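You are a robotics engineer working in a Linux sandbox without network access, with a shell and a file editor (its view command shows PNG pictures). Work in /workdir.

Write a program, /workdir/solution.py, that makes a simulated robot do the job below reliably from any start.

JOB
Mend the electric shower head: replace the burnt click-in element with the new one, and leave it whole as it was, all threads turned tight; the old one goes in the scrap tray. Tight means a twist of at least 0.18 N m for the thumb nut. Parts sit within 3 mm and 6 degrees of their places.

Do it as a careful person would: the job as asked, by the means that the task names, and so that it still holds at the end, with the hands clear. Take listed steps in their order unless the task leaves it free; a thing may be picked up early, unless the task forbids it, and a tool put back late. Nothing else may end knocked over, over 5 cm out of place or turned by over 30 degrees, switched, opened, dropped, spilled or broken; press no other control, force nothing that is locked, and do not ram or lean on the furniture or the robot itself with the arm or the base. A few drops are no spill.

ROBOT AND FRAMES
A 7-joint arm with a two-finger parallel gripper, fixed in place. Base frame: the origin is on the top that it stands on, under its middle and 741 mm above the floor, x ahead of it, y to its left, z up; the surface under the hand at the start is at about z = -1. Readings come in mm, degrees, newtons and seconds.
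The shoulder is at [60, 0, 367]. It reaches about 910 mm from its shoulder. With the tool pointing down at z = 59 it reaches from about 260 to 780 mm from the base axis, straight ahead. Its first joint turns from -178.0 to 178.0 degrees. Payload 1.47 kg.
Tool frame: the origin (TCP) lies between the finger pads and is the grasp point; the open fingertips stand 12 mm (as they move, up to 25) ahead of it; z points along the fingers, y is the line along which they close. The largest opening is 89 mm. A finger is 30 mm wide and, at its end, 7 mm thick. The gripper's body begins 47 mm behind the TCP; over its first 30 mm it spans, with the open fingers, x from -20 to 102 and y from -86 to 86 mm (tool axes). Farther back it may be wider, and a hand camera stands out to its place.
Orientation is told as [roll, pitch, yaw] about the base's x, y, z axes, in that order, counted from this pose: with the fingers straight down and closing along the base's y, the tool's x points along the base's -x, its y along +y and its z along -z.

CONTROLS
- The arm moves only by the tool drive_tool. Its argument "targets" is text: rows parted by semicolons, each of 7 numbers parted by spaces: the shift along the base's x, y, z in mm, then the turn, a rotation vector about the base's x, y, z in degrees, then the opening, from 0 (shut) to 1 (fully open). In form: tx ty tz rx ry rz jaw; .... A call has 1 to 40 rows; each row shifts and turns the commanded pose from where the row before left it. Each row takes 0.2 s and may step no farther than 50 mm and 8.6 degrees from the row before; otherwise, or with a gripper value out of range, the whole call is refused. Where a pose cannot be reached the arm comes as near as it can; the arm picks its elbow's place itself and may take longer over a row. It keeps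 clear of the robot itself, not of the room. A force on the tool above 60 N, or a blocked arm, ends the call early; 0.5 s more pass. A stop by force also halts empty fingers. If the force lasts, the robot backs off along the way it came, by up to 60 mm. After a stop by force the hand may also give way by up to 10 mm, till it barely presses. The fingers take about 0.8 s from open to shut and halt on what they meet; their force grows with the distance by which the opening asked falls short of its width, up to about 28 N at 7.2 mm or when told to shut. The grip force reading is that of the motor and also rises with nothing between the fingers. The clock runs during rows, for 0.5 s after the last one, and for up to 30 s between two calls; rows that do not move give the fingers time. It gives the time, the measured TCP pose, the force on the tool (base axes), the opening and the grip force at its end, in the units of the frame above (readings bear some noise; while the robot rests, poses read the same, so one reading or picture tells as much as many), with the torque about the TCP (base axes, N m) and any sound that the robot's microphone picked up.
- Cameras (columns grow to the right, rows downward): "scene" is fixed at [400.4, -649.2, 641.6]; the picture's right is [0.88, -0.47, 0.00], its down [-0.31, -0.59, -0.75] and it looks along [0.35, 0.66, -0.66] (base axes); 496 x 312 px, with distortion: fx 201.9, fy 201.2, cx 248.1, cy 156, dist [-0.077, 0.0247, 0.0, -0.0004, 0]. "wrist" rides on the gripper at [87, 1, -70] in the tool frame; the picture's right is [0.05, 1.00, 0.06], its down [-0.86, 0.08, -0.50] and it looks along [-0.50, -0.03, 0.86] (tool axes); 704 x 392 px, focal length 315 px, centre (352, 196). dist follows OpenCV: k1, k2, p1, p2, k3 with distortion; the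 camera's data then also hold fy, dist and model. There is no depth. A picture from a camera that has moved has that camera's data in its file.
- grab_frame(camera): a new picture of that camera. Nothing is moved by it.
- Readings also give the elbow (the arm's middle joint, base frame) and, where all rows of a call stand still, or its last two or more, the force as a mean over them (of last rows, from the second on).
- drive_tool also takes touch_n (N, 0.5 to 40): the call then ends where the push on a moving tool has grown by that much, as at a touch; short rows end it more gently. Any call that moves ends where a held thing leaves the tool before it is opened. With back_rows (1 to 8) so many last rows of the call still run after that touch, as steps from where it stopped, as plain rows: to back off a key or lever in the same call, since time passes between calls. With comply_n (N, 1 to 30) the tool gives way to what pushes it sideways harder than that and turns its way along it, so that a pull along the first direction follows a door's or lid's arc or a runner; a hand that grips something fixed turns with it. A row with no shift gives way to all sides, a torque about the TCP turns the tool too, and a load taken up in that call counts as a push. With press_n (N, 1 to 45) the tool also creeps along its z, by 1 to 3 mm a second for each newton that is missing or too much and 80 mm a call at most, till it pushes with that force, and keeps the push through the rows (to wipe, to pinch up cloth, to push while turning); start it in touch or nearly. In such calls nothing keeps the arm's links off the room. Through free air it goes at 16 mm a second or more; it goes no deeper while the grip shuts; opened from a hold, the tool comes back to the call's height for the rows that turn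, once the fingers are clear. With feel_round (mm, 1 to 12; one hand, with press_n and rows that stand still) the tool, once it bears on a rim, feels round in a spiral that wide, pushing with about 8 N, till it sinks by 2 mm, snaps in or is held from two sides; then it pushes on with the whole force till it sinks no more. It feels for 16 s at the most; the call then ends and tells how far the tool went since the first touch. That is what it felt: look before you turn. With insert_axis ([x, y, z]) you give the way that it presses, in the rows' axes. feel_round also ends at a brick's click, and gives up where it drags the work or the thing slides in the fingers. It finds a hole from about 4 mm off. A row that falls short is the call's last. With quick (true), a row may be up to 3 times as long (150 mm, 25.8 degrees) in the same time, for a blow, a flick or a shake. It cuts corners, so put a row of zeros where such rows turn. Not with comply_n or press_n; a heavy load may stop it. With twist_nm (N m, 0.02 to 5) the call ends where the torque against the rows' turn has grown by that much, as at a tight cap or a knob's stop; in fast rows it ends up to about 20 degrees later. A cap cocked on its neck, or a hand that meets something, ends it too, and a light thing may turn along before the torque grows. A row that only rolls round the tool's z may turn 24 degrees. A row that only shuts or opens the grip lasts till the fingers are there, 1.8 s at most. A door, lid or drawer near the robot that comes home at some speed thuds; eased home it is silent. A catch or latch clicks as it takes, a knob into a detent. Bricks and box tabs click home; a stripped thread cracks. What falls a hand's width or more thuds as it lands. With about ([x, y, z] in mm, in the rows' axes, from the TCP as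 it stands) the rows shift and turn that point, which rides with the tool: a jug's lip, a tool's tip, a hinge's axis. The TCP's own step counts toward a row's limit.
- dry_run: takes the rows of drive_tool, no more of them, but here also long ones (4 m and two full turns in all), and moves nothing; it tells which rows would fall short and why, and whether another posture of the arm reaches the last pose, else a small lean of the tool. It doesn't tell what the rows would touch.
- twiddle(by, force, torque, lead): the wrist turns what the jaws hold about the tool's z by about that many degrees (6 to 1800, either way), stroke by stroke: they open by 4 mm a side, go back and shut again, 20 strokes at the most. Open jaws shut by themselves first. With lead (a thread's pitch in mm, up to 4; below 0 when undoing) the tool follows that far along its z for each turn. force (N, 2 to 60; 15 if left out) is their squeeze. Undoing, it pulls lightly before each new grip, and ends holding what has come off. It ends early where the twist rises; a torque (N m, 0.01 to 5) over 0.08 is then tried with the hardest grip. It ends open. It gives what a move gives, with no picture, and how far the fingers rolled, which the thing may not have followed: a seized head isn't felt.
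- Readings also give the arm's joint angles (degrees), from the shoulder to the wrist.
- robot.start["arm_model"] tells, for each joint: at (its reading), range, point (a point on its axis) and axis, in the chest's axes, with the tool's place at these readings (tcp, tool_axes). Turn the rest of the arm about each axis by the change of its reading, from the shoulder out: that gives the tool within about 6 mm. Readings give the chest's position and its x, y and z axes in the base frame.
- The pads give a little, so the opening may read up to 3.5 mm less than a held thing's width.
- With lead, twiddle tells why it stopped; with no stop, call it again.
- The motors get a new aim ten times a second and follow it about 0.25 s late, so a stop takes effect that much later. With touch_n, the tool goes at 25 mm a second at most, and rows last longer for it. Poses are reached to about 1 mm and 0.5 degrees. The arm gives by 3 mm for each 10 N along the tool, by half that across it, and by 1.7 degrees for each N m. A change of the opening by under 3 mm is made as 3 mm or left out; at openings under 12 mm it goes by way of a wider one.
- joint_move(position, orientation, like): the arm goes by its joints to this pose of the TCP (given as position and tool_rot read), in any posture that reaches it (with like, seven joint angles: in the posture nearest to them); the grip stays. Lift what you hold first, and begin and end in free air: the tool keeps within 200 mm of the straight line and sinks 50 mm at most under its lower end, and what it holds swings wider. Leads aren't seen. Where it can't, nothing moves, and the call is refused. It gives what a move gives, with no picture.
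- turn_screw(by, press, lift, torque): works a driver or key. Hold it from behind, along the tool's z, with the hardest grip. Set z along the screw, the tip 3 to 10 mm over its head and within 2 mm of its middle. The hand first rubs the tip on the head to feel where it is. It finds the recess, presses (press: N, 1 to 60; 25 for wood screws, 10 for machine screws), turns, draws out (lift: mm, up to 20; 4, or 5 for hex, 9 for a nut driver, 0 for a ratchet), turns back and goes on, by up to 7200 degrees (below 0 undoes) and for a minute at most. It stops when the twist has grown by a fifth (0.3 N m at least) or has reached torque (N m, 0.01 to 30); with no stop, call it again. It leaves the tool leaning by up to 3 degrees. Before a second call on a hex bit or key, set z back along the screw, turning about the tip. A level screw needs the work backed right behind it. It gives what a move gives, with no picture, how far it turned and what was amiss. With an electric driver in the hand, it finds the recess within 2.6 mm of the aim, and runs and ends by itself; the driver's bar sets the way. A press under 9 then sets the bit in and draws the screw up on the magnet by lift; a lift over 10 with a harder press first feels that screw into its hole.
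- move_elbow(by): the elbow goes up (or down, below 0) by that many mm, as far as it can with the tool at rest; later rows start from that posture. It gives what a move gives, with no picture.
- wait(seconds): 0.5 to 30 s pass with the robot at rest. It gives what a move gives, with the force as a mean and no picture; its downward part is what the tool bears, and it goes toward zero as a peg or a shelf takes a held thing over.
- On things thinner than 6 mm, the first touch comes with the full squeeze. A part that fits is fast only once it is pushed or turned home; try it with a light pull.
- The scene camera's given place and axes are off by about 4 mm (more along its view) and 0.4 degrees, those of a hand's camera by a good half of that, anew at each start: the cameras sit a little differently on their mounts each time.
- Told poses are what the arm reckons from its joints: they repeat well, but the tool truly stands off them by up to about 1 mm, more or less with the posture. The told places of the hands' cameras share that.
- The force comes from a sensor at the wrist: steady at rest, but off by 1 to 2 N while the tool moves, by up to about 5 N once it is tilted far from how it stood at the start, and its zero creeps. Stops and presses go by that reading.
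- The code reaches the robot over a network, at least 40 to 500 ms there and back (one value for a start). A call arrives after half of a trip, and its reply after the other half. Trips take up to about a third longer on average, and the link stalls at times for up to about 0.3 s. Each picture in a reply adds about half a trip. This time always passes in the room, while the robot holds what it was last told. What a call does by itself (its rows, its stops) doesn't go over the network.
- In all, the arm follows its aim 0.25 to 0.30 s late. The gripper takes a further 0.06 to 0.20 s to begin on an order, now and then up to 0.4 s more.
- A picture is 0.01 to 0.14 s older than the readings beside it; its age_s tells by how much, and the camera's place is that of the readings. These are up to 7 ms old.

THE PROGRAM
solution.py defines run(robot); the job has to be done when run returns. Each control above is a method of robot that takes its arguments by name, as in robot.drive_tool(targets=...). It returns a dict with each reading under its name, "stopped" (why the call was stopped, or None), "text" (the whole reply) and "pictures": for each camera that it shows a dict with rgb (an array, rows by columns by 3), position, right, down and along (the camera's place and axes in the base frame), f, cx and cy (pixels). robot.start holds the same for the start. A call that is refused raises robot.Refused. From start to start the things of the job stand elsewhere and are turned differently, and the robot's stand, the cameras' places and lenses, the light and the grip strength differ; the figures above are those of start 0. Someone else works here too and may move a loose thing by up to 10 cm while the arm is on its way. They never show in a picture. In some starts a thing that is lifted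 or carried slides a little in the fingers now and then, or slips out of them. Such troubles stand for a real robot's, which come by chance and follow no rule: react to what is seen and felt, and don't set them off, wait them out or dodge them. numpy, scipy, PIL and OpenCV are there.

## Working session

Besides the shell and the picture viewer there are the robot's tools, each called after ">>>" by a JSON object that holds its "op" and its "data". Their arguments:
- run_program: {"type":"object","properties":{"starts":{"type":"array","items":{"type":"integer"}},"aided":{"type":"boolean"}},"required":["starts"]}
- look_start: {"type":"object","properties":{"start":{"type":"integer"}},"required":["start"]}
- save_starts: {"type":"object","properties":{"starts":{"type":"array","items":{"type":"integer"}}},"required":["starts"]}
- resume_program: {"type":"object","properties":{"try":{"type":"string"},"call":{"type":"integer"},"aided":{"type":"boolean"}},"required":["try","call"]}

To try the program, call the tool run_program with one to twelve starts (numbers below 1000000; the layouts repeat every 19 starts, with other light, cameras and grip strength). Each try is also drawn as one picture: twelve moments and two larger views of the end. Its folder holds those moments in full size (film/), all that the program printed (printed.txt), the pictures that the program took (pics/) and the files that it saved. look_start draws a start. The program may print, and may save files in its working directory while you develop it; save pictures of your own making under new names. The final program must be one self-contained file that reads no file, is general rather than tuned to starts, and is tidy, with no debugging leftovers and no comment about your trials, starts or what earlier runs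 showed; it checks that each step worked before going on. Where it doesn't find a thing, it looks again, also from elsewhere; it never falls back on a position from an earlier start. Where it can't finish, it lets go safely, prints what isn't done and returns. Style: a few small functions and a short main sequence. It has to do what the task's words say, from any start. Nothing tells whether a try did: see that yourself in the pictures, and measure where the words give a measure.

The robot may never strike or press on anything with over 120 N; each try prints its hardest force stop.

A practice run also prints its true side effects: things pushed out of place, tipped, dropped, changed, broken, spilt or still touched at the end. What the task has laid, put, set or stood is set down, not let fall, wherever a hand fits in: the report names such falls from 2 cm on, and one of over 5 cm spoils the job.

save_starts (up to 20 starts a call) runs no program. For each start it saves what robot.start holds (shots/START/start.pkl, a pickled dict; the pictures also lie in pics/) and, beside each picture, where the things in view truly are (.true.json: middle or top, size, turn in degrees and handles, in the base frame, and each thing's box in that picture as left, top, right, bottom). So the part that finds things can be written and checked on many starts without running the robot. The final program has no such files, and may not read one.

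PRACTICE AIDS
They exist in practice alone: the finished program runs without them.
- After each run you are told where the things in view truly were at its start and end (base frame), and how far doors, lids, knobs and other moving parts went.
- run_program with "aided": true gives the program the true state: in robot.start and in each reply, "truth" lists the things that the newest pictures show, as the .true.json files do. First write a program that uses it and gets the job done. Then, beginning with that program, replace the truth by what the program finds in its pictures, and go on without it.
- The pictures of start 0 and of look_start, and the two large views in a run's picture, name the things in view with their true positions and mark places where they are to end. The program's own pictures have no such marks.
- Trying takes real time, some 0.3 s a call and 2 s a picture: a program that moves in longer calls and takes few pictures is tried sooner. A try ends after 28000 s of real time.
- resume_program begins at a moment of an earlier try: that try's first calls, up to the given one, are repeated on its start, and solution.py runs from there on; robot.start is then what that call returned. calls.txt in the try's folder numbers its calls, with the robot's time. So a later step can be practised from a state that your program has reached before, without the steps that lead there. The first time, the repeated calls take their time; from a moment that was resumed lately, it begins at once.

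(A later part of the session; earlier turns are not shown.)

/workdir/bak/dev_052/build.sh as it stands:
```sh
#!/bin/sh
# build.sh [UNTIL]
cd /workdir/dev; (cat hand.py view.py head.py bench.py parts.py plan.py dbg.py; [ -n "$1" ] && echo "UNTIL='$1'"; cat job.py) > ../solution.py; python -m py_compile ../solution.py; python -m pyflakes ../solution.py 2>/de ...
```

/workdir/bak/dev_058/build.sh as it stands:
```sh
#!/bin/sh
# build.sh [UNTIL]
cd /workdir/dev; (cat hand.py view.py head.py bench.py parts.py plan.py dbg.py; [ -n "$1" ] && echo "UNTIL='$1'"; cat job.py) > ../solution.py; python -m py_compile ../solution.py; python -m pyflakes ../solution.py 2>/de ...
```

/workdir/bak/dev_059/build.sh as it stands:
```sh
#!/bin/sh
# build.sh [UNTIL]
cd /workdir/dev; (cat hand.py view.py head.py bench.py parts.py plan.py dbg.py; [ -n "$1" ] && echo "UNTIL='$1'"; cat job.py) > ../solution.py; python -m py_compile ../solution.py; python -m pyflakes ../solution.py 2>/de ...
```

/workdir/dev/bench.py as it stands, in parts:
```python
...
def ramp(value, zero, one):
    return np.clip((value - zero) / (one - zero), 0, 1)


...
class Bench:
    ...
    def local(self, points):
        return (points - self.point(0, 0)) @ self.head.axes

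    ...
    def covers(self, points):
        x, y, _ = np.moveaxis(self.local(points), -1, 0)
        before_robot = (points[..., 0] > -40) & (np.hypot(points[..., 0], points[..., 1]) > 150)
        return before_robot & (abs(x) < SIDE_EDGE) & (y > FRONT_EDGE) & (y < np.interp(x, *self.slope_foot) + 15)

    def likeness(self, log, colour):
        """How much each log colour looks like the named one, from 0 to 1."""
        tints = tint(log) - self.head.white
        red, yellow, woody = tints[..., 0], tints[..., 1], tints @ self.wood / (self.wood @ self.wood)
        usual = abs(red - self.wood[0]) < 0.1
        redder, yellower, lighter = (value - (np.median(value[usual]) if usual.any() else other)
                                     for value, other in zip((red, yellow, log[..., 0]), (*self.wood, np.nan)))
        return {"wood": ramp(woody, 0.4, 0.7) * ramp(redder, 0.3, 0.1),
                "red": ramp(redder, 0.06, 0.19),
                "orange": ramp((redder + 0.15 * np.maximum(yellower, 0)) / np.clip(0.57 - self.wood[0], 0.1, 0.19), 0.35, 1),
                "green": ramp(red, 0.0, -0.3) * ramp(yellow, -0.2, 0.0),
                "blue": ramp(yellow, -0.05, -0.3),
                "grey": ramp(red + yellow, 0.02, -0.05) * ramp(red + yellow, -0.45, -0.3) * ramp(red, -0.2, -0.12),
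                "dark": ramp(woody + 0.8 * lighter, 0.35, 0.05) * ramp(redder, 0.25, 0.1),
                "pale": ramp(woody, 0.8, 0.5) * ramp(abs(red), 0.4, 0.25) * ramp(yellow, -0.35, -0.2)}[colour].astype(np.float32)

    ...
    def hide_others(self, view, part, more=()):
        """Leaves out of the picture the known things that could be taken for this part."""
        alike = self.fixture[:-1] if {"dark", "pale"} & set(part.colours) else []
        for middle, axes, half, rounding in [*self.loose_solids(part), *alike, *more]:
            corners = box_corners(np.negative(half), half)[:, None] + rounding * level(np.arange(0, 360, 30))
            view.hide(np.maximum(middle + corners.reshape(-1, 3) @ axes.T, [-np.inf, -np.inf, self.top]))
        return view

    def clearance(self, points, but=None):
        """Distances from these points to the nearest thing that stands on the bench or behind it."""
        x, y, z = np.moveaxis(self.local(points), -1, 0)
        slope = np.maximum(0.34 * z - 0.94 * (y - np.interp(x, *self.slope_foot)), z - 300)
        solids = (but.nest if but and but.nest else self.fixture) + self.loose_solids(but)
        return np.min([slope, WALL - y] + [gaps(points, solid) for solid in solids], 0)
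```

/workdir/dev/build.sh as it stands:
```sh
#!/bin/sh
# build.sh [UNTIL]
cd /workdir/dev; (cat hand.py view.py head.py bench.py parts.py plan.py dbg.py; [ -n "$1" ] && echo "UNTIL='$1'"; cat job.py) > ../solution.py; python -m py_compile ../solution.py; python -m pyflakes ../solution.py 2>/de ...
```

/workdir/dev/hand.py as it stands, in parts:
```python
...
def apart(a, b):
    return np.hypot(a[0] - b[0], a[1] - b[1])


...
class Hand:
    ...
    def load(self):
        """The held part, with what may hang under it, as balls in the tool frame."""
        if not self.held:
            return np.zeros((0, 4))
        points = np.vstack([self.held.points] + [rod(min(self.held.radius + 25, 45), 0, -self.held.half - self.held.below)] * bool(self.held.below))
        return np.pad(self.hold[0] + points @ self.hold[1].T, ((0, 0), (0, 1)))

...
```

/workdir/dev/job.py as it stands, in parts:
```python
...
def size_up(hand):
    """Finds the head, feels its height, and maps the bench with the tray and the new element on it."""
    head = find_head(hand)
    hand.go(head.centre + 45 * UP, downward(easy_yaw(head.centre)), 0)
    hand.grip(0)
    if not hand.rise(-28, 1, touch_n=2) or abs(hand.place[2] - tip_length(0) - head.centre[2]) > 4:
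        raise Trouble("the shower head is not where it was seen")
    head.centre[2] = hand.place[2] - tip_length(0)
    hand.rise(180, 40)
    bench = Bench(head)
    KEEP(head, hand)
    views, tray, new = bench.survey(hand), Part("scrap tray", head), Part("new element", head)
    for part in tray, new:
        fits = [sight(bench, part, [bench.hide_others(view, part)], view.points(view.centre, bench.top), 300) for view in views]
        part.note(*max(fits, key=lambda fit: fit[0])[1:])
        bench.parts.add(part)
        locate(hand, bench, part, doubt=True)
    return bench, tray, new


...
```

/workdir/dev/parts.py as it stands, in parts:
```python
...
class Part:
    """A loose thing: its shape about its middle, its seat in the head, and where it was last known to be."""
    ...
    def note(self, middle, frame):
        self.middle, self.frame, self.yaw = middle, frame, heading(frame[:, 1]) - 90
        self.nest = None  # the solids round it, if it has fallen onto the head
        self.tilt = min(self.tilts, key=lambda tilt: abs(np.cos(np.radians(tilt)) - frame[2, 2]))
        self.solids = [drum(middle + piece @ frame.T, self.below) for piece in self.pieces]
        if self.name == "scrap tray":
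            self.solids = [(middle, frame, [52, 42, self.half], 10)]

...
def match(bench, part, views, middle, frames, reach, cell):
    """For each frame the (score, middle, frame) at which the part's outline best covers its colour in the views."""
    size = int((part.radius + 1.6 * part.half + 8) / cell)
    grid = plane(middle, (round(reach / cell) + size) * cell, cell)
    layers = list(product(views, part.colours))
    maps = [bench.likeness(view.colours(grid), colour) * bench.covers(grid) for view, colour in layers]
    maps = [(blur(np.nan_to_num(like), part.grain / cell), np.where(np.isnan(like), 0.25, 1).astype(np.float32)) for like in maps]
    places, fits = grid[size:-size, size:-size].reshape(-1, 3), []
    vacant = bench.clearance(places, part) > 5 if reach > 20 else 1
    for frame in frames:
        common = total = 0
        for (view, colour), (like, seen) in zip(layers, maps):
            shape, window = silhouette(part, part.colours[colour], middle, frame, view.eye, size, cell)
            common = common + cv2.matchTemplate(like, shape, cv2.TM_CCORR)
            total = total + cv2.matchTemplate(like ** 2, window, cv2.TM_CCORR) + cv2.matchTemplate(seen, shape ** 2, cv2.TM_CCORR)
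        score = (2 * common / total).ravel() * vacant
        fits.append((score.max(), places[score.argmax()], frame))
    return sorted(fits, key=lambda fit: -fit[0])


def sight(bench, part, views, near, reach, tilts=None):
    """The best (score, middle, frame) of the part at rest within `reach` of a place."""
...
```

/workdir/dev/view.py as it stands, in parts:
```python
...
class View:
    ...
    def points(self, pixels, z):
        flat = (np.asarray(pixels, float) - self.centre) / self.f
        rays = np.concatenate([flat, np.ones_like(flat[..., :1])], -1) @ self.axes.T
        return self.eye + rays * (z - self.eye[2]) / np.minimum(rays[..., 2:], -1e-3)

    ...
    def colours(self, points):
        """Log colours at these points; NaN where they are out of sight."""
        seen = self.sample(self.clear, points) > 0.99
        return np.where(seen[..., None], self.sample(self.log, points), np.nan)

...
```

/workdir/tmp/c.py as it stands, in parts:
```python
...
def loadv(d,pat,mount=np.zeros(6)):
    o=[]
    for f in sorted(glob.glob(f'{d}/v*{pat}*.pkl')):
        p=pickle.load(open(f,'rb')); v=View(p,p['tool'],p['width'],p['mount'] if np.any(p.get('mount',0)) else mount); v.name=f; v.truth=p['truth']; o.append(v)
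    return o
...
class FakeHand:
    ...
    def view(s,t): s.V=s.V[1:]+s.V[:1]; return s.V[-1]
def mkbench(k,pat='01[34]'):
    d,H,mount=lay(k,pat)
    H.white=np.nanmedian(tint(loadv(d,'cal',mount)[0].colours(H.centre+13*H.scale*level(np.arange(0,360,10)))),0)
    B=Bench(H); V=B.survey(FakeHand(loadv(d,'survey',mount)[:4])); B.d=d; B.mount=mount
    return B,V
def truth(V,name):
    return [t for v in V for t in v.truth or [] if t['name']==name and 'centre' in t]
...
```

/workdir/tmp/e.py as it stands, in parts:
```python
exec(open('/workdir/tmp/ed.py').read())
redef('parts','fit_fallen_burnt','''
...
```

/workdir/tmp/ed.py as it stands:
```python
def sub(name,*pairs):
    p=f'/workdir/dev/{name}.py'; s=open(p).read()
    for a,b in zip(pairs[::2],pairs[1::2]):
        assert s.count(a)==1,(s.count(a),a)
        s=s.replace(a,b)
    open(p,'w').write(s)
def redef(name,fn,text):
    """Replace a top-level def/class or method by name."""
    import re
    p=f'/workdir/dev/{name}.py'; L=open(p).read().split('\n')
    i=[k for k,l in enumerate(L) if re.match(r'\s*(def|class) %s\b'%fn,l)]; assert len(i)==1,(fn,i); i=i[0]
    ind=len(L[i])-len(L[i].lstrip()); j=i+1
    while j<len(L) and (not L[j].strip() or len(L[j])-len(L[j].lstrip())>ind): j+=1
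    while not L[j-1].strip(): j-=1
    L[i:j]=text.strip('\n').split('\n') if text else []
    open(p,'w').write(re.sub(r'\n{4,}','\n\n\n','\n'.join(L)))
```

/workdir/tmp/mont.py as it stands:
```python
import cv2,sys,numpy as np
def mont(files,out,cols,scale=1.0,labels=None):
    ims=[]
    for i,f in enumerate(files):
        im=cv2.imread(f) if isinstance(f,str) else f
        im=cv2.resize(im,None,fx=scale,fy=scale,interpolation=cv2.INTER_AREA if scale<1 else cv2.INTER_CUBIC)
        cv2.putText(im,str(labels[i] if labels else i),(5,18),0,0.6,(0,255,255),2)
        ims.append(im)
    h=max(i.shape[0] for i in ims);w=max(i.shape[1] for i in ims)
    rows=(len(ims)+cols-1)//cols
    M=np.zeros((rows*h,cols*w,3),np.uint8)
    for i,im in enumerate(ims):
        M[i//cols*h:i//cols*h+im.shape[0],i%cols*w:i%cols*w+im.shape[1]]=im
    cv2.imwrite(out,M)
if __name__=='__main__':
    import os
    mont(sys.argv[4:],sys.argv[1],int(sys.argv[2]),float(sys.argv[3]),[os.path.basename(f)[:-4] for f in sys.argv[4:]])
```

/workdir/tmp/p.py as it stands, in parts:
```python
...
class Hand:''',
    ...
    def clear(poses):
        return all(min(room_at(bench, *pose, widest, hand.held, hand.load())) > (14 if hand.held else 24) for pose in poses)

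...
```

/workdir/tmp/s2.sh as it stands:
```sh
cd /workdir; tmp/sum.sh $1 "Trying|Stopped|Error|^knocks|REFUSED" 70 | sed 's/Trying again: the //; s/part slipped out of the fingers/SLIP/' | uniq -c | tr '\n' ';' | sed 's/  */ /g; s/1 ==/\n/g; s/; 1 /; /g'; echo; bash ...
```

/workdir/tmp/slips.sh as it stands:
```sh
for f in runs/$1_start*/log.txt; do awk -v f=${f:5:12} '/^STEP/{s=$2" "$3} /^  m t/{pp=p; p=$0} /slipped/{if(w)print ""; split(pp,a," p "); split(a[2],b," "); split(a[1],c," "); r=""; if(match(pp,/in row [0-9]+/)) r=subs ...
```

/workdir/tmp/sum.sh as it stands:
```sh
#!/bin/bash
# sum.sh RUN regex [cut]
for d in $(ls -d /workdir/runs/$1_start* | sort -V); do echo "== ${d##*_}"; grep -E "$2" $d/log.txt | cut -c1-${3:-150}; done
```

View /workdir/tmp/o.png

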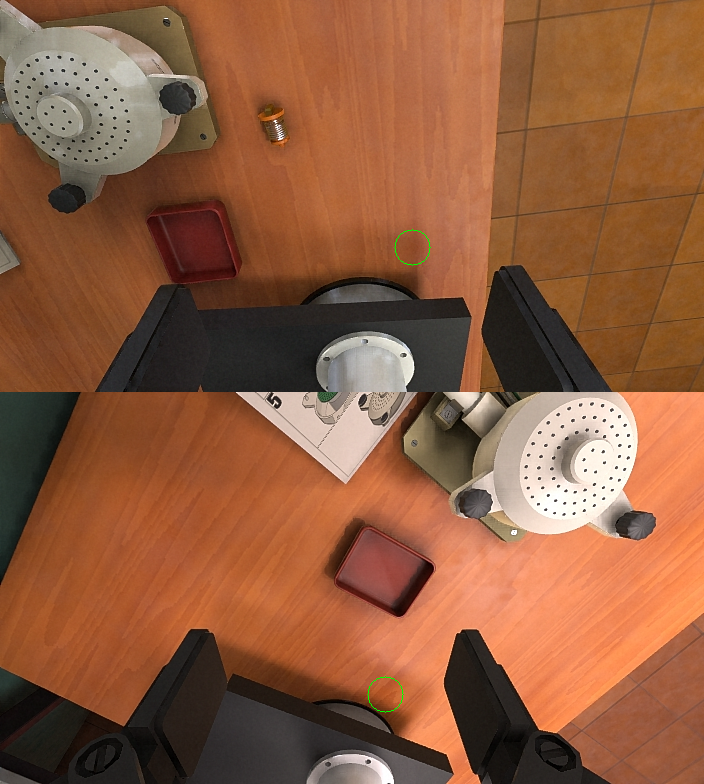

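```bash
cd /workdir && cat > tmp/t86.py <<'E'
exec(open('/workdir/tmp/c.py').read())
LOG=lambda *a: None
for run,k in (('040',107),('059',168),('053',134),('054',152),('040',37),('053',140),('054',155),('041',119),('054',154),('059',158)):
    B,V=mkbench(k,run); o=[]
    for name in ('scrap tray','new element'):
        P=Part(name,B.head)
        fits=[sight(B,P,[B.hide_others(v,P)],v.points(v.centre,B.top),300) for v in V]
        sc,m,f=max(fits,key=lambda f:f[0]); P.note(m,f); B.parts.add(P)
        t=truth(V,name)[0]['centre']; o.append('%s wide %.2f/%.2f'%(name[:3],max([f[0] for f in fits if apart(f[1],t)<25]+[0]),max([f[0] for f in fits if apart(f[1],t)>25]+[0])))
    B.parts.clear()
    for name in ('scrap tray','new element','restrictor'):
        P=Part(name,B.head); s=[]
        for v in loadv(B.d,'look_'+name.split()[0],B.mount)[:5]:
            t=truth([v],name)
            if t: s.append(round(float(sight(B,P,[v],np.array(t[0]['centre'],float),8)[0]),2))
        o.append(s)
    print(k,B.wood.round(2),*o,flush=True)
E
python tmp/t86.py > tmp/o86a.txt & 
sleep 3; python - <<'E'
exec(open('/workdir/tmp/ed.py').read())
sub('bench','''ramp((redder + 0.15 * np.maximum(yellower, 0)) / np.clip(0.57 - self.wood[0], 0.1, 0.19), 0.35, 1)''','''ramp((redder + 0.15 * hue.clip(0)) / np.clip(0.57 - self.wood[0], 0.1, 0.19), 0.35, 1)''',
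'''"red": ramp(redder, 0.06, 0.19)''','''"red": ramp(redder - 0.3 * hue.clip(-0.4, 0), 0.06, 0.19)''',
'''        return {"wood"''','''        hue = yellower * ramp(self.wood[0], 0.35, 0.45)  # helps to tell red and orange from a reddish top
        return {"wood"''')
sub('parts','''bench.likeness(view.colours(grid), colour) * bench.covers(grid) for''','''bench.likeness(view.colours(grid), colour) for''',
'''vacant = bench.clearance(places, part) > 5 if reach > 20 else 1''','''vacant = (bench.clearance(places, part) > 5) & bench.covers(places) if reach > 20 else 1''')
E
python tmp/t86.py > tmp/o86b.txt; wait; cat tmp/o86a.txt; echo; cat tmp/o86b.txt
```

```text
107 [0.47 0.29] scr wide 0.98/0.04 new wide 0.83/0.83 [0.86, 0.99, 0.77, 0.95, 0.74] [0.84, 0.82, 0.84, 0.83, 0.84] []
168 [0.45 0.35] scr wide 0.57/0.03 new wide 0.76/0.87 [0.77, 0.98] [0.0, 0.0, 0.0, 0.0, 0.0] []
134 [0.51 0.25] scr wide 0.99/0.20 new wide 0.77/0.58 [0.94, 0.93, 0.85, 0.9, 0.79] [0.88, 0.82, 0.88, 0.76, 0.97] []
152 [0.46 0.16] scr wide 0.94/0.00 new wide 0.78/0.21 [0.92, 0.88, 0.9, 0.78] [0.84, 0.85, 0.85, 0.97, 0.98] []
37 [0.47 0.35] scr wide 0.51/0.05 new wide 0.80/0.24 [0.59, 0.97, 0.59, 0.97, 0.6] [0.84, 0.84, 0.84, 0.85, 0.83] []
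140 [0.43 0.19] scr wide 0.97/0.32 new wide 0.70/0.49 [0.97, 0.93, 0.94, 0.93, 0.9] [0.83, 0.83, 0.83, 0.81, 0.97] []
155 [0.43 0.27] scr wide 0.98/0.19 new wide 0.88/0.10 [0.99, 0.84] [0.85, 0.84, 0.85, 0.85, 0.84] []
119 [0.43 0.39] scr wide 0.75/0.13 new wide 0.85/0.82 [0.94, 0.94, 0.87, 0.91, 0.81] [0.85, 0.89, 0.85, 0.82, 0.83] []
154 [0.41 0.79] scr wide 0.97/0.11 new wide 0.83/0.47 [0.97, 0.99, 0.94, 0.96, 0.9] [0.87, 0.8, 0.87, 0.84, 0.99] []
158 [0.44 0.28] scr wide 0.92/0.20 new wide 0.84/0.65 [0.97, 0.85, 0.83, 0.64, 0.71] [0.88, 0.81, 0.88, 0.82, 0.97] []

107 [0.47 0.29] scr wide 0.99/0.04 new wide 0.83/0.83 [0.98, 0.99, 0.9, 0.96, 0.89] [0.84, 0.82, 0.84, 0.83, 0.84] []
168 [0.45 0.35] scr wide 0.81/0.03 new wide 0.76/0.83 [0.95, 0.99] [0.0, 0.0, 0.0, 0.0, 0.0] []
134 [0.51 0.25] scr wide 0.99/0.21 new wide 0.77/0.58 [0.98, 0.97, 0.9, 0.9, 0.91] [0.88, 0.82, 0.88, 0.76, 0.97] []
152 [0.46 0.16] scr wide 0.95/0.00 new wide 0.78/0.19 [0.94, 0.9, 0.93, 0.82] [0.84, 0.85, 0.85, 0.97, 0.98] []
37 [0.47 0.35] scr wide 0.84/0.05 new wide 0.80/0.22 [0.93, 0.98, 0.93, 0.98, 0.93] [0.84, 0.84, 0.84, 0.85, 0.83] []
140 [0.43 0.19] scr wide 0.97/0.32 new wide 0.69/0.53 [0.98, 0.96, 0.95, 0.96, 0.93] [0.82, 0.83, 0.83, 0.8, 0.97] []
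155 [0.43 0.27] scr wide 0.99/0.19 new wide 0.88/0.11 [0.99, 0.92] [0.85, 0.84, 0.85, 0.85, 0.84] []
119 [0.43 0.39] scr wide 0.95/0.14 new wide 0.85/0.82 [0.98, 0.98, 0.92, 0.96, 0.92] [0.85, 0.89, 0.85, 0.82, 0.83] []
154 [0.41 0.79] scr wide 0.97/0.60 new wide 0.83/0.52 [0.98, 0.99, 0.95, 0.96, 0.93] [0.88, 0.8, 0.87, 0.84, 0.99] []
158 [0.44 0.28] scr wide 0.96/0.20 new wide 0.84/0.64 [0.98, 0.94, 0.85, 0.74, 0.74] [0.88, 0.81, 0.88, 0.82, 0.97] []
```

```bash
cd /workdir && python - <<'E'
exec(open('/workdir/tmp/ed.py').read())
sub('job','''        fits = [sight(bench, part, [bench.hide_others(view, part)], view.points(view.centre, bench.top), 300) for view in views]
        part.note(*max(fits, key=lambda fit: fit[0])[1:])
''','''        fits = [sight(bench, part, [bench.hide_others(view, part)], view.points(view.centre, bench.top), 300) for view in views]
        part.note(*max((sight(bench, part, views, fit[1], 14) for fit in fits), key=lambda fit: fit[0])[1:])
''')
E
cat > tmp/t87.py <<'E'
exec(open('/workdir/tmp/c.py').read())
LOG=lambda *a: None
for run,k in (('040',107),('059',168),('053',140),('041',119),('054',154),('059',158),('054',147)):
    B,V=mkbench(k,run); o=[]
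    for name in ('scrap tray','new element'):
        P=Part(name,B.head)
        fits=[sight(B,P,[B.hide_others(v,P)],v.points(v.centre,B.top),300) for v in V]
        fits=[sight(B,P,V,f[1],14) for f in fits]
        sc,m,f=max(fits,key=lambda f:f[0]); P.note(m,f); B.parts.add(P)
        t=truth(V,name)[0]['centre']; o.append('%s wide %.2f/%.2f'%(name[:3],max([f[0] for f in fits if apart(f[1],t)<25]+[0]),max([f[0] for f in fits if apart(f[1],t)>25]+[0])))
    print(k,B.wood.round(2),*o,flush=True)
E
python tmp/t87.py; sh dev/build.sh
```

```text
107 [0.47 0.29] scr wide 0.79/0.13 new wide 0.74/0.49
168 [0.45 0.35] scr wide 0.54/0.04 new wide 0.73/0.52
140 [0.43 0.19] scr wide 0.83/0.04 new wide 0.62/0.33
119 [0.43 0.39] scr wide 0.72/0.11 new wide 0.81/0.48
154 [0.41 0.79] scr wide 0.83/0.50 new wide 0.72/0.43
158 [0.44 0.28] scr wide 0.73/0.35 new wide 0.74/0.31
147 [0.22 1.26] scr wide 0.86/0.58 new wide 0.81/0.25
1612 ../solution.py
```

>>> {"op": "run_program", "data": {"starts": [158,165,168,169,170,171,172,173,176,180,184,175], "aided": true}}

```text
start 158: the program ran to its end; ended at 1116 s after 592 calls; force stops 0; side effects: none; picture: runs/060_start158/film.png
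truly, at the start (base frame, mm): spray plate middle [469.0, -106.0, 114.0], turned -30.0 degrees; new element middle [621.0, -231.0, 10.0], turned -15.0 degrees; thumb nut middle [432.0, -170.0, 110.0], turned 30.0 degrees; thumb nut middle [574.0, -88.0, 110.0], turned -48.0 degrees; thumb nut middle [432.0, -7.0, 109.0], turned -30.0 degrees; scrap tray top [352.0, 72.0, 0.0], turned -130.0 degrees
truly, at the end (base frame, mm): spray plate middle [470.0, -106.0, 114.0], turned -30.0 degrees; thumb nut middle [432.0, -170.0, 109.0], turned 158.0 degrees; thumb nut middle [574.0, -88.0, 109.0], turned 71.0 degrees; thumb nut middle [432.0, -7.0, 109.0], turned -8.0 degrees; burnt click-in element middle [355.0, 73.0, 27.0], turned -13.0 degrees; scrap tray top [352.0, 72.0, 0.0], turned -130.0 degrees; scrap tray middle [352.0, 72.0, 11.0], turned -130.0 degrees; leaflet middle [631.0, 134.0, 133.0], turned -31.0 degrees

start 165: the program ran to its end; ended at 1259 s after 573 calls; force stops 0; side effects: none; picture: runs/060_start165/film.png
truly, at the start (base frame, mm): spray plate middle [515.0, 354.0, 113.0], turned 13.0 degrees; new element middle [764.0, 407.0, 10.0], turned 57.0 degrees; thumb nut middle [532.0, 284.0, 108.0], turned 129.0 degrees; thumb nut middle [577.0, 437.0, 109.0], turned 127.0 degrees; thumb nut middle [421.0, 400.0, 108.0], turned 13.0 degrees; scrap tray top [321.0, 287.0, 1.0], turned 111.0 degrees; scrap tray middle [321.0, 287.0, 11.0], turned 111.0 degrees; leaflet middle [338.0, 622.0, 133.0], turned 10.0 degrees
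truly, at the end (base frame, mm): spray plate middle [514.0, 354.0, 113.0], turned 13.0 degrees; thumb nut middle [532.0, 284.0, 108.0], turned 24.0 degrees; thumb nut middle [577.0, 437.0, 108.0], turned 125.0 degrees; thumb nut middle [421.0, 400.0, 108.0], turned 133.0 degrees; burnt click-in element middle [321.0, 287.0, 26.0], turned 15.0 degrees; scrap tray top [321.0, 287.0, 1.0], turned 111.0 degrees; leaflet middle [338.0, 622.0, 133.0], turned 10.0 degrees; scrap tray middle [321.0, 287.0, 11.0], turned 111.0 degrees

start 168: the program ran to its end; ended at 1401 s after 606 calls; force stops 0; side effects: none; picture: runs/060_start168/film.png
truly, at the start (base frame, mm): spray plate middle [537.0, -18.0, 119.0], turned -11.0 degrees; new element middle [689.0, 59.0, 11.0], turned -136.0 degrees; thumb nut middle [522.0, -94.0, 114.0], turned 165.0 degrees; thumb nut middle [633.0, 35.0, 113.0], turned -11.0 degrees; thumb nut middle [466.0, 66.0, 113.0], turned -11.0 degrees; scrap tray top [342.0, 86.0, 1.0], turned -93.0 degrees; scrap tray middle [342.0, 86.0, 11.0], turned -93.0 degrees; leaflet middle [644.0, 231.0, 126.0], turned -13.0 degrees
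truly, at the end (base frame, mm): spray plate middle [537.0, -18.0, 119.0], turned -11.0 degrees; thumb nut middle [522.0, -94.0, 113.0], turned -161.0 degrees; thumb nut middle [633.0, 35.0, 113.0], turned 31.0 degrees; thumb nut middle [466.0, 66.0, 113.0], turned 17.0 degrees; burnt click-in element middle [343.0, 86.0, 28.0], turned 29.0 degrees; scrap tray top [342.0, 86.0, 1.0], turned -93.0 degrees; scrap tray middle [342.0, 86.0, 11.0], turned -93.0 degrees; leaflet middle [644.0, 231.0, 126.0], turned -13.0 degrees

start 169: the program ran to its end; ended at 1497 s after 688 calls; force stops 0; side effects: none; picture: runs/060_start169/film.png
truly, at the start (base frame, mm): spray plate middle [541.0, 178.0, 113.0], turned 0.0 degrees; new element middle [682.0, 184.0, 13.0], turned 75.0 degrees; thumb nut middle [541.0, 107.0, 110.0], turned -123.0 degrees; thumb nut middle [619.0, 242.0, 109.0], turned -26.0 degrees; thumb nut middle [463.0, 242.0, 109.0], turned 36.0 degrees; scrap tray top [333.0, 238.0, 4.0], turned -11.0 degrees; scrap tray middle [333.0, 238.0, 15.0], turned -11.0 degrees
truly, at the end (base frame, mm): spray plate middle [541.0, 178.0, 113.0], turned 0.0 degrees; thumb nut middle [541.0, 107.0, 108.0], turned -3.0 degrees; thumb nut middle [619.0, 242.0, 108.0], turned 3.0 degrees; thumb nut middle [463.0, 242.0, 108.0], turned 51.0 degrees; burnt click-in element middle [333.0, 239.0, 29.0], turned 16.0 degrees; scrap tray top [333.0, 238.0, 4.0], turned -11.0 degrees; scrap tray middle [333.0, 238.0, 15.0], turned -11.0 degrees; leaflet middle [591.0, 467.0, 142.0], turned 5.0 degrees

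start 170: the program ran to its end; ended at 1388 s after 657 calls; force stops 0; side effects: none; picture: runs/060_start170/film.png
truly, at the start (base frame, mm): spray plate middle [476.0, 121.0, 114.0], turned 10.0 degrees; new element middle [570.0, 244.0, 10.0], turned -178.0 degrees; thumb nut middle [488.0, 48.0, 111.0], turned 94.0 degrees; thumb nut middle [544.0, 200.0, 109.0], turned -179.0 degrees; thumb nut middle [385.0, 173.0, 109.0], turned -101.0 degrees; scrap tray top [267.0, 200.0, 1.0], turned 30.0 degrees
truly, at the end (base frame, mm): spray plate middle [476.0, 121.0, 114.0], turned 10.0 degrees; thumb nut middle [488.0, 48.0, 109.0], turned -151.0 degrees; thumb nut middle [544.0, 200.0, 109.0], turned 44.0 degrees; thumb nut middle [385.0, 173.0, 109.0], turned 123.0 degrees; burnt click-in element middle [268.0, 201.0, 27.0], turned 30.0 degrees; scrap tray top [267.0, 200.0, 1.0], turned 30.0 degrees; scrap tray middle [267.0, 200.0, 11.0], turned 30.0 degrees; leaflet middle [416.0, 474.0, 138.0], turned 11.0 degrees

start 171: the program ran to its end; ended at 1307 s after 614 calls; force stops 0; side effects: none; picture: runs/060_start171/film.png
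truly, at the start (base frame, mm): spray plate middle [458.0, 193.0, 113.0], turned 14.0 degrees; new element middle [572.0, -1.0, 12.0], turned -66.0 degrees; thumb nut middle [475.0, 124.0, 108.0], turned 142.0 degrees; thumb nut middle [518.0, 274.0, 108.0], turned 14.0 degrees; thumb nut middle [367.0, 237.0, 108.0], turned -135.0 degrees; scrap tray top [270.0, 131.0, 3.0], turned 17.0 degrees; leaflet middle [485.0, 507.0, 129.0], turned 20.0 degrees; scrap tray middle [270.0, 131.0, 14.0], turned 17.0 degrees
truly, at the end (base frame, mm): spray plate middle [458.0, 192.0, 112.0], turned 14.0 degrees; thumb nut middle [475.0, 124.0, 108.0], turned 113.0 degrees; thumb nut middle [518.0, 274.0, 108.0], turned -165.0 degrees; thumb nut middle [367.0, 237.0, 108.0], turned 167.0 degrees; burnt click-in element middle [271.0, 131.0, 28.0], turned 0.0 degrees; scrap tray top [270.0, 131.0, 3.0], turned 17.0 degrees; scrap tray middle [270.0, 131.0, 14.0], turned 17.0 degrees; leaflet middle [485.0, 507.0, 129.0], turned 20.0 degrees

start 172: the program ran to its end; ended at 1232 s after 617 calls; force stops 0; side effects: none; picture: runs/060_start172/film.png
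truly, at the start (base frame, mm): spray plate middle [457.0, 274.0, 109.0], turned 14.0 degrees; new element middle [586.0, 232.0, 5.0], turned 19.0 degrees; thumb nut middle [476.0, 202.0, 106.0], turned 97.0 degrees; thumb nut middle [520.0, 359.0, 107.0], turned 83.0 degrees; thumb nut middle [362.0, 319.0, 104.0], turned 14.0 degrees; scrap tray top [290.0, 219.0, -5.0], turned 95.0 degrees; leaflet middle [297.0, 505.0, 119.0], turned 15.0 degrees; scrap tray middle [290.0, 219.0, 5.0], turned 95.0 degrees
truly, at the end (base frame, mm): spray plate middle [457.0, 274.0, 109.0], turned 14.0 degrees; thumb nut middle [476.0, 202.0, 104.0], turned 103.0 degrees; thumb nut middle [520.0, 359.0, 104.0], turned -155.0 degrees; thumb nut middle [362.0, 319.0, 104.0], turned 138.0 degrees; burnt click-in element middle [291.0, 221.0, 22.0], turned 75.0 degrees; scrap tray top [290.0, 219.0, -5.0], turned 95.0 degrees; leaflet middle [297.0, 505.0, 119.0], turned 15.0 degrees; scrap tray middle [290.0, 219.0, 5.0], turned 95.0 degrees

start 173: the program ran to its end; ended at 1195 s after 605 calls; force stops 0; side effects: none; picture: runs/060_start173/film.png
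truly, at the start (base frame, mm): spray plate middle [426.0, 252.0, 115.0], turned 9.0 degrees; new element middle [602.0, 305.0, 6.0], turned 30.0 degrees; thumb nut middle [438.0, 175.0, 112.0], turned -84.0 degrees; thumb nut middle [499.0, 336.0, 111.0], turned -31.0 degrees; thumb nut middle [329.0, 308.0, 110.0], turned 9.0 degrees; scrap tray top [266.0, 329.0, -4.0], turned -2.0 degrees
truly, at the end (base frame, mm): spray plate middle [425.0, 252.0, 115.0], turned 9.0 degrees; thumb nut middle [438.0, 175.0, 110.0], turned 5.0 degrees; thumb nut middle [499.0, 336.0, 110.0], turned -162.0 degrees; thumb nut middle [329.0, 308.0, 110.0], turned 99.0 degrees; burnt click-in element middle [266.0, 331.0, 24.0], turned 90.0 degrees; scrap tray top [266.0, 329.0, -4.0], turned -2.0 degrees; scrap tray middle [266.0, 329.0, 7.0], turned -2.0 degrees; leaflet middle [362.0, 584.0, 128.0], turned 2.0 degrees

start 176: the program ran to its end; ended at 878 s after 439 calls; force stops 0; side effects: sh burnt on the floor; sh burnt was dropped, not set down; picture: runs/060_start176/film.png
truly, at the start (base frame, mm): spray plate middle [518.0, -40.0, 104.0], turned -11.0 degrees; new element middle [660.0, -50.0, 4.0], turned 66.0 degrees; thumb nut middle [504.0, -109.0, 100.0], turned -17.0 degrees; thumb nut middle [606.0, 8.0, 99.0], turned -11.0 degrees; thumb nut middle [454.0, 37.0, 100.0], turned -127.0 degrees; scrap tray top [308.0, 33.0, -5.0], turned 27.0 degrees
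truly, at the end (base frame, mm): coil spacer middle [388.0, 127.0, -4.0], turned 0.0 degrees; heating chamber middle [363.0, -316.0, 26.0], turned -64.0 degrees; strainer disc middle [296.0, -181.0, -3.0], turned -30.0 degrees; flow restrictor middle [389.0, -229.0, 0.0], turned -45.0 degrees; spray plate middle [503.0, -268.0, 11.0], turned -45.0 degrees; new element middle [379.0, -126.0, 16.0], turned 106.0 degrees; thumb nut middle [640.0, -146.0, 2.0], turned -22.0 degrees; thumb nut middle [691.0, -95.0, 2.0], turned -122.0 degrees; thumb nut middle [363.0, -52.0, 2.0], turned -175.0 degrees; scrap tray top [308.0, 33.0, -5.0], turned 27.0 degrees; leaflet middle [531.0, 269.0, 115.0], turned -7.0 degrees; scrap tray middle [308.0, 33.0, 6.0], turned 27.0 degrees

start 180: the program ran to its end; ended at 1323 s after 625 calls; force stops 0; side effects: none; picture: runs/060_start180/film.png
truly, at the start (base frame, mm): spray plate middle [523.0, 69.0, 110.0], turned -12.0 degrees; new element middle [711.0, 183.0, 11.0], turned 53.0 degrees; thumb nut middle [509.0, 1.0, 106.0], turned 26.0 degrees; thumb nut middle [610.0, 116.0, 106.0], turned -63.0 degrees; thumb nut middle [460.0, 146.0, 105.0], turned -12.0 degrees; scrap tray top [345.0, 117.0, 2.0], turned -2.0 degrees; scrap tray middle [345.0, 117.0, 13.0], turned -2.0 degrees
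truly, at the end (base frame, mm): spray plate middle [522.0, 70.0, 110.0], turned -12.0 degrees; thumb nut middle [509.0, 1.0, 105.0], turned 79.0 degrees; thumb nut middle [610.0, 116.0, 105.0], turned 4.0 degrees; thumb nut middle [460.0, 146.0, 105.0], turned 174.0 degrees; burnt click-in element middle [348.0, 117.0, 27.0], turned 30.0 degrees; scrap tray top [345.0, 117.0, 2.0], turned -2.0 degrees; scrap tray middle [345.0, 117.0, 13.0], turned -2.0 degrees; leaflet middle [570.0, 385.0, 139.0], turned -9.0 degrees

start 184: the program ran to its end; ended at 1174 s after 581 calls; force stops 0; side effects: none; picture: runs/060_start184/film.png
truly, at the start (base frame, mm): spray plate middle [515.0, 354.0, 113.0], turned 13.0 degrees; new element middle [768.0, 412.0, 10.0], turned 57.0 degrees; thumb nut middle [532.0, 284.0, 108.0], turned 129.0 degrees; thumb nut middle [577.0, 437.0, 109.0], turned 127.0 degrees; thumb nut middle [421.0, 400.0, 108.0], turned 13.0 degrees; scrap tray top [321.0, 287.0, 1.0], turned 111.0 degrees; leaflet middle [338.0, 623.0, 133.0], turned 10.0 degrees; scrap tray middle [321.0, 287.0, 11.0], turned 111.0 degrees
truly, at the end (base frame, mm): spray plate middle [515.0, 355.0, 113.0], turned 14.0 degrees; thumb nut middle [532.0, 284.0, 108.0], turned 14.0 degrees; thumb nut middle [577.0, 437.0, 108.0], turned 129.0 degrees; thumb nut middle [421.0, 400.0, 108.0], turned 124.0 degrees; burnt click-in element middle [321.0, 288.0, 26.0], turned 15.0 degrees; scrap tray top [322.0, 287.0, 1.0], turned 111.0 degrees; leaflet middle [338.0, 623.0, 133.0], turned 10.0 degrees; scrap tray middle [322.0, 287.0, 11.0], turned 111.0 degrees

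start 175: the program ran to its end; ended at 1281 s after 592 calls; force stops 0; side effects: none; picture: runs/060_start175/film.png
truly, at the start (base frame, mm): spray plate middle [452.0, -238.0, 121.0], turned 170.0 degrees; new element middle [249.0, -165.0, 13.0], turned 120.0 degrees; thumb nut middle [466.0, -162.0, 117.0], turned 180.0 degrees; thumb nut middle [357.0, -292.0, 117.0], turned -178.0 degrees; thumb nut middle [523.0, -322.0, 116.0], turned 170.0 degrees; scrap tray top [680.0, -212.0, 3.0], turned -164.0 degrees; scrap tray middle [680.0, -212.0, 14.0], turned -164.0 degrees; leaflet middle [429.0, -561.0, 136.0], turned 176.0 degrees
truly, at the end (base frame, mm): spray plate middle [452.0, -238.0, 121.0], turned 170.0 degrees; thumb nut middle [466.0, -162.0, 116.0], turned -66.0 degrees; thumb nut middle [357.0, -292.0, 116.0], turned -65.0 degrees; thumb nut middle [523.0, -322.0, 116.0], turned 177.0 degrees; burnt click-in element middle [680.0, -211.0, 30.0], turned 176.0 degrees; scrap tray top [680.0, -212.0, 3.0], turned -164.0 degrees; leaflet middle [429.0, -561.0, 136.0], turned 176.0 degrees; scrap tray middle [680.0, -212.0, 14.0], turned -164.0 degrees
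```

```bash
cd /workdir && cp -r dev bak/dev_060; sh tmp/s2.sh 060; awk '/STEP scrap/{f=1} f' runs/060_start176/log.txt | cut -c1-190 | head -50
```

```text
 
 start158; knocks 4 0.31; 
 start165; knocks 20 8.15; 
 start168; knocks 4 0.6; 
 start169; SLIP; knocks 7 8.75; 
 start170; knocks 13 9.8; 
 start171; knocks 17 9.71; 
 start172; knocks 4 0.64; 
 start173; knocks 4 0.12; 
 start175; knocks 4 0.5; 
 start176; knocks 4 0.6; Stopped: the burnt element lies where the hand can't get at it. Not do; 
 start180; knocks 4 0.17; 
 start184; knocks 4 0.36;
060_start169 stand 115.7 t151.2 row 25 n28  at 681.8 -44.4 54.9 -> SEEN 21 new element 0.87  tilt 94 way -100 from last 28.5 true 95
STEP scrap 581.8
  m t 583.2 n 3  p 387.8 126.6 162.5 d -0.1 0.3 -0.1 tw -13 ln 0 F 0.0 -0.4 0.2 Tz -0.03 w 53.7 j 10 -4 12 153 2 31 11  
  m t 584.6 n 0 JUMP=1.0/0 p 522.1 -23.1 162.9 d 0.3 -0.7 0.2 tw 0 ln 0 F -0.1 -0.5 0.5 Tz -0.03 w 53.7 j -3 14 0 130 0 36 0  
  m t 585.6 n 2  p 522.3 -22.0 107.3 d 0.6 0.2 -0.3 tw 0 ln 0 F 0.0 -0.4 0.5 Tz -0.03 w 40.5 j -3 22 0 130 0 28 0  
  m t 587.4 n 6 touch=4 p 521.7 -22.2 79.5 d -0.0 0.0 -0.1 tw 0 ln 0 F -0.2 -0.3 0.1 Tz -0.03 w 40.5 j -3 26 0 130 0 24 0  
  m t 588.3 n 1 touch=4 p 521.8 -22.2 79.5 d 0.1 0.0 -0.1 tw 0 ln 0 F -0.1 -0.2 0.2 Tz -0.03 w 40.5 j -3 26 0 130 0 24 0  
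  m t 589.5 n 1  p 521.8 -22.5 79.6 d 0.1 -0.3 -0.0 tw 0 ln 0 F -0.2 -1.4 0.3 Tz -0.03 w 23.1 j -3 26 0 130 0 24 0  
  m t 590.3 n 1  p 521.7 -22.6 79.6 d -0.0 -0.3 -3.3 tw 0 ln 0 F 3.2 -1.4 -6.9 Tz -0.04 w 23.1 j -3 26 0 130 0 24 0  
  m t 591.1 n 1  p 521.7 -22.6 79.6 d -0.4 -0.2 -5.5 tw 0 ln 0 F 5.5 -1.3 -11.5 Tz -0.03 w 23.1 j -3 26 0 130 0 24 0  
  m t 592.0 n 1  p 522.9 -21.8 86.3 d 0.1 0.7 -0.7 tw 0 ln 0 F -0.2 -0.4 -0.1 Tz -0.04 w 23.1 j -3 25 0 130 0 25 0  pop
  m t 593.4 n 4 touch=30 p 522.8 -22.4 99.6 d -0.0 0.1 -0.1 tw 0 ln 0 F 0.1 -0.3 0.3 Tz -0.04 w 23.1 j -3 23 0 130 0 27 0  
  m t 602.4 n 40  p 259.0 -355.2 99.6 d 0.2 0.1 -0.1 tw -1 ln 6 F -0.2 -0.6 0.0 Tz -0.03 w 23.1 j -37 16 -20 146 19 14 -12  
  m t 608.2 n 26  p -24.4 -355.7 177.1 d 0.4 0.0 0.3 tw -3 ln 10 F 0.0 -0.3 0.1 Tz -0.03 w 23.1 j -56 -12 -52 157 -26 22 22  
rough 0.55 [  -1.71 -329.04    5.73]
  m t 610.9 n 6  p 16.5 -332.2 176.6 d 0.5 -0.1 -0.2 tw -3 ln 10 F -0.3 -0.4 0.0 Tz -0.02 w 23.1 j -59 -18 -45 163 -33 24 26  
  m t 614.7 n 15  p -99.4 -311.0 145.4 d 0.2 0.4 -0.6 tw -83 ln 25 F -0.8 -0.3 0.5 Tz 0.02 w 23.1 j -58 15 -70 144 51 52 32  
fits {0: 0.754}
SEEN 38 scrap tray 0.75 [ -18.56 -357.9     5.73] tilt 0 way 0 from last 24.5
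drop cost burnt element 2.42
  m t 619.9 n 16  p -18.5 -357.9 64.5 d 0.1 0.1 -0.3 tw 6 ln 0 F -0.2 -0.4 0.0 Tz -0.03 w 23.1 j -57 25 -37 146 48 20 -41  
  m t 624.1 n 18 touch=1.5 p -18.8 -358.0 38.1 d -0.2 -0.0 0.3 tw 6 ln 0 F 0.0 -0.4 0.1 Tz -0.04 w 23.1 j -63 30 -30 144 56 17 -48  
set down burnt element -10.74
  m t 625.3 n 1  p -18.8 -358.0 38.1 d -0.2 -0.0 0.3 tw 6 ln 0 F -0.1 -0.4 0.4 Tz -0.04 w 38.8 j -63 30 -30 144 56 17 -48  thud, thud
  m t 626.5 n 3  p -18.1 -357.7 82.6 d 0.5 0.3 -0.2 tw 6 ln 0 F -0.1 -0.1 0.1 Tz -0.03 w 38.8 j -53 21 -43 148 42 22 -37  thud
SHOT 39 parked burnt element
  m t 628.4 n 0 JUMP=0.6/3 p -0.9 -361.1 177.2 d 0.0 0.3 0.4 tw -3 ln 10 F -0.1 -0.1 0.0 Tz -0.03 w 38.8 j -97 -8 -3 158 -3 20 5  
  m t 629.9 n 1  p -0.9 -361.4 176.3 d 0.0 0.1 -0.5 tw -3 ln 10 F -0.1 -0.2 0.3 Tz -0.03 w 88.7 j -97 -8 -3 158 -3 20 5  
rough 0.44 [  81.87 -345.19    5.73]
SEEN 40 scrap tray 0.44 [  81.87 -345.19    5.73] tilt 0 way 0 from last 101.2
  m t 632.0 n 0 JUMP=0.8/2 p 11.6 -345.5 318.6 d 0.5 0.3 -0.0 tw -4 ln 21 F 0.1 -0.2 0.2 Tz -0.03 w 88.7 j -97 -40 0 160 -3 38 7  
wide scrap tray 0.52 [ 266.57 -382.13    5.73]
  m t 634.9 n 0 JUMP=0.5/1 p 282.1 -373.0 177.1 d -0.1 0.3 0.3 tw -2 ln 10 F -0.1 0.0 0.2 Tz -0.03 w 88.7 j -60 3 0 145 -2 22 4  
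rough 0.51 [ 320.83 -392.51    5.73]
  m t 636.6 n 0 JUMP=1.1/3 p 334.8 -383.0 177.0 d -0.7 -0.5 0.2 tw -2 ln 10 F -0.6 -0.2 0.4 Tz 0.0 w 88.7 j -57 9 2 137 -2 24 4  
  m t 639.4 n 0 JUMP=0.7/3 p 239.0 -448.0 146.1 d 0.5 0.1 0.1 tw -88 ln 25 F -0.7 -0.3 1.0 Tz -0.03 w 88.7 j -73 23 -4 120 36 48 52  
fits {0: 0.691}
SEEN 44 scrap tray 0.69 [ 291.98 -421.37    5.73] tilt 0 way 0 from last 317.0
  m t 641.8 n 0 JUMP=0.5/1 p 329.8 -143.1 359.4 d 0.0 0.3 -0.2 tw -6 ln 10 F 0.3 0.0 0.3 Tz -0.04 w 88.7 j -28 -25 -1 134 0 81 6  
wide scrap tray 0.98 [306.65  35.3    5.73]
  m t 643.9 n 0 JUMP=0.7/1 p 356.4 61.0 168.0 d 0.2 0.4 -0.4 tw -3 ln 8 F 0.0 -0.5 0.3 Tz -0.04 w 88.7 j 11 -9 0 155 0 42 3  
rough 0.98 [308.65  33.68   5.73]
  m t 646.1 n 0 JUMP=0.3/4 p 322.7 -65.1 146.0 d -0.0 -0.2 -0.0 tw -79 ln 25 F 0.3 -0.2 1.3 Tz -0.03 w 88.7 j -9 -8 -19 160 31 42 39  
fits {0: 0.981}
SEEN 47 scrap tray 0.98 [307.65  33.68   5.73] tilt 0 way 0 from last 509.7 err [-0.35  0.68 -0.27] yaw 27.0 tilt 0
in tray 0.0
  m t 648.5 n 0 JUMP=1.0/7 p 223.1 -253.7 113.1 d -0.6 -0.4 0.4 tw -40 ln 12 F -0.5 -0.4 0.6 Tz -0.02 w 88.7 j -44 -1 -15 162 37 20 4  
  m t 650.3 n 0 JUMP=0.2/1 p 0.4 -326.9 79.2 d -0.1 0.1 0.0 tw -2 ln 10 F -0.2 0.0 0.2 Tz -0.02 w 88.7 j -99 11 -1 164 1 -5 2  
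rough 0.0 [  -9.44 -306.94    4.21]
SEEN 48 burnt element 0.00 [  -9.44 -306.94    4.21] tilt 94 way -122 from last 51.8
  m t 653.1 n 0 JUMP=0.5/3 p 11.2 -345.8 318.9 d 0.3 0.1 0.2 tw -4 ln 22 F 0.0 -0.1 0.3 Tz -0.02 w 88.7 j -96 -40 -1 160 -4 39 8  
```

```bash
cd /workdir && grep -v '^  m' runs/060_start176/log.txt | head -12; cat > tmp/t88.py <<'E'
exec(open('/workdir/tmp/c.py').read())
LOG=lambda *a: None
B,V=mkbench(176,'060'); print(B.wood)
P=Part('scrap tray',B.head)
fits=[sight(B,P,[B.hide_others(v,P)],v.points(v.centre,B.top),300) for v in V]
print([(round(float(f[0]),2),f[1].round(),B.local(f[1]).round()) for f in fits])
fits=[sight(B,P,V,f[1],14) for f in fits]
print([(round(float(f[0]),2),f[1].round()) for f in fits])
fs=sorted(glob.glob(B.d+'/v*survey*'))[:2]+sorted(glob.glob(B.d+'/v*look_scrap*'))[:2]
ims=[cv2.resize(pickle.load(open(f,'rb'))['rgb'][:,:,::-1],None,fx=.6,fy=.6,interpolation=cv2.INTER_AREA) for f in fs]
cv2.imwrite('tmp/o.png',np.vstack([np.hstack(ims[:2]),np.hstack(ims[2:])]))
E
python tmp/t88.py
```

```text
spot_head 67.9
spot_head 67.9
fit_head [521.74 -22.24 124.6  108.84   1.01  -0.2   -2.06  -0.29  -0.2   -0.09   0.17] [78, 73, 73, 71, 76, 75] 0.32
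HEAD [521.74 -22.24 124.4 ] -11.158484485076542 1.006164619461409
fits {0: 0.818}
fits {0: 0.819}
fits {0: 0.83}
fits {0: 0.131}
rough 0.46 [ 378.45 -404.1     5.73]
fits {0: 0.677}
SEEN 15 scrap tray 0.68 [ 349.6  -432.95    5.73] tilt 0 way 0 from last 82.4
wide scrap tray 0.72 [ -41.74 -320.98    5.73]
[0.24 0.52]
[(0.97, array([308.,  35.,   6.]), array([-220.,   15.,   14.])), (0.93, array([306.,  31.,   6.]), array([-222.,   11.,   14.])), (0.81, array([ 298., -388.,    6.]), array([-149., -402.,   14.])), (0.14, array([644., -90.,   6.]), array([134., -43.,  14.]))]
[(0.82, array([307.,  33.,   6.])), (0.82, array([307.,  33.,   6.])), (0.83, array([ 269., -417.,    6.])), (0.13, array([673., -90.,   6.]))]
```

View /workdir/tmp/o.png

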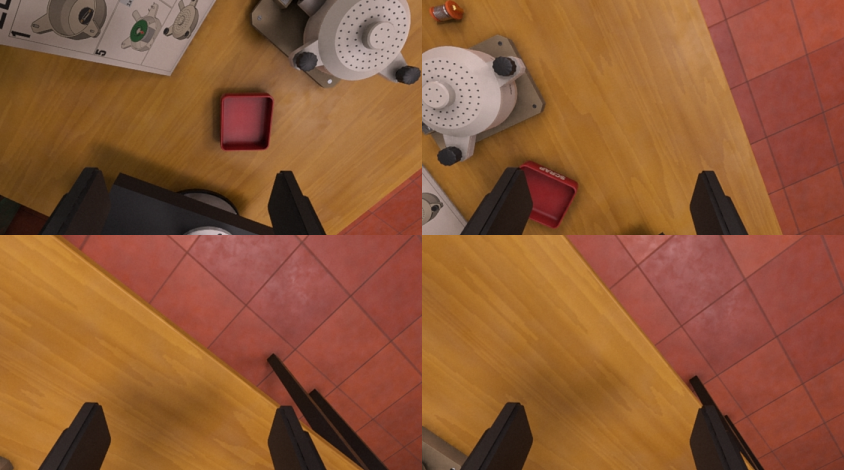

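```bash
cd /workdir && grep -h "^set down" runs/0{39,40,41,45,53,54,59,60}_*/log.txt | awk '{print $NF, $3, $4}' | sort -n | head -12; grep -h "^set down" runs/0{39,40,41,45,53,54,59,60}_*/log.txt | wc -l
```

```text
-10.74 burnt element
-9.09 thumb nut
-4.45 restrictor -4.45
-3.65 thumb nut
-3.11 thumb nut
-3.0 chamber -3.0
-2.76 thumb nut
-2.7 thumb nut
-2.7 thumb nut
-2.69 thumb nut
-2.68 thumb nut
-2.67 thumb nut
1012
```

```bash
cd /workdir && grep -B6 -A8 "^set down thumb nut -9.09" runs/0{39,40,41,45,53,54,59,60}_*/log.txt | cut -c1-200
```

```text
runs/054_start150/log.txt-  m t 316.3 n 1  p 540.8 106.9 140.4 d -0.7 0.4 -0.3 tw 120 ln 0 F -0.1 -0.7 -0.4 Tz -0.01 w 25.1 j -16 24 29 123 -19 37 -106  
runs/054_start150/log.txt-  m t 317.1 n 1  p 540.9 106.8 142.3 d -0.6 0.4 -0.8 tw 120 ln 0 F -0.1 -0.2 -0.2 Tz -0.01 w 25.1 j -16 24 29 123 -19 37 -106  
runs/054_start150/log.txt-drop cost thumb nut 2.23
runs/054_start150/log.txt-  m t 322.5 n 22  p 431.4 -82.4 46.3 d -0.8 0.4 -1.0 tw 10 ln 0 F -0.6 -0.8 -0.7 Tz -0.01 w 24.3 j -12 23 -1 146 0 11 -10  
runs/054_start150/log.txt-  m t 326.7 n 18 touch=1.5 p 431.6 -81.7 22.2 d -0.5 1.0 0.0 tw 10 ln 0 F -0.3 -0.4 0.0 Tz -0.01 w 22.0 j -12 28 0 144 0 7 -10 TOUCH 18 
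runs/054_start150/log.txt-  m t 327.7 n 2 touch=1.5 p 431.5 -81.7 22.2 d -0.6 1.0 0.0 tw 10 ln 0 F -0.6 -0.4 0.5 Tz -0.01 w 22.0 j -12 28 0 144 0 7 -10 TOUCH 2: 
runs/054_start150/log.txt:set down thumb nut -9.09
runs/054_start150/log.txt-  m t 328.9 n 1  p 432.1 -81.8 23.6 d 0.0 0.9 1.4 tw 10 ln 0 F -0.7 -0.5 3.5 Tz 0.0 w 38.0 j -12 28 0 145 0 7 -10  
runs/054_start150/log.txt-  m t 330.0 n 3  p 431.5 -82.1 67.8 d -0.6 0.6 0.6 tw 10 ln 0 F -0.3 -0.3 -0.2 Tz -0.01 w 38.0 j -11 19 -1 147 0 14 -10  
runs/054_start150/log.txt-SHOT 33 parked thumb nut true-thought [-1.59 -0.22  9.7 ] yaw -113.0 tilt 0
runs/054_start150/log.txt-STEP out thumb nut 330.0
runs/054_start150/log.txt-  m t 332.1 n 3  p 432.0 -82.6 167.0 d -0.1 0.1 -0.2 tw 10 ln 0 F -0.3 -0.3 -0.2 Tz -0.01 w 38.0 j -11 0 -1 147 0 33 -9  
runs/054_start150/log.txt-  m t 335.4 n 0 JUMP=1.0/0 p 621.2 243.6 166.8 d 0.7 0.2 -0.3 tw -120 ln 0 F -0.2 -0.6 0.1 Tz -0.01 w 38.0 j 32 38 -11 91 9 52 115  
runs/054_start150/log.txt-  m t 336.7 n 1  p 620.6 243.0 158.0 d 0.2 -0.4 -0.2 tw -120 ln 0 F -0.5 -0.1 0.3 Tz -0.01 w 42.9 j 32 39 -11 92 9 51 114  
runs/054_start150/log.txt-  m t 338.5 n 6 touch=4 p 620.8 242.5 129.8 d 0.4 -0.9 -0.3 tw -120 ln 0 F -0.1 -0.2 0.0 Tz -0.01 w 42.9 j 32 42 -11 92 10 48 114  
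```

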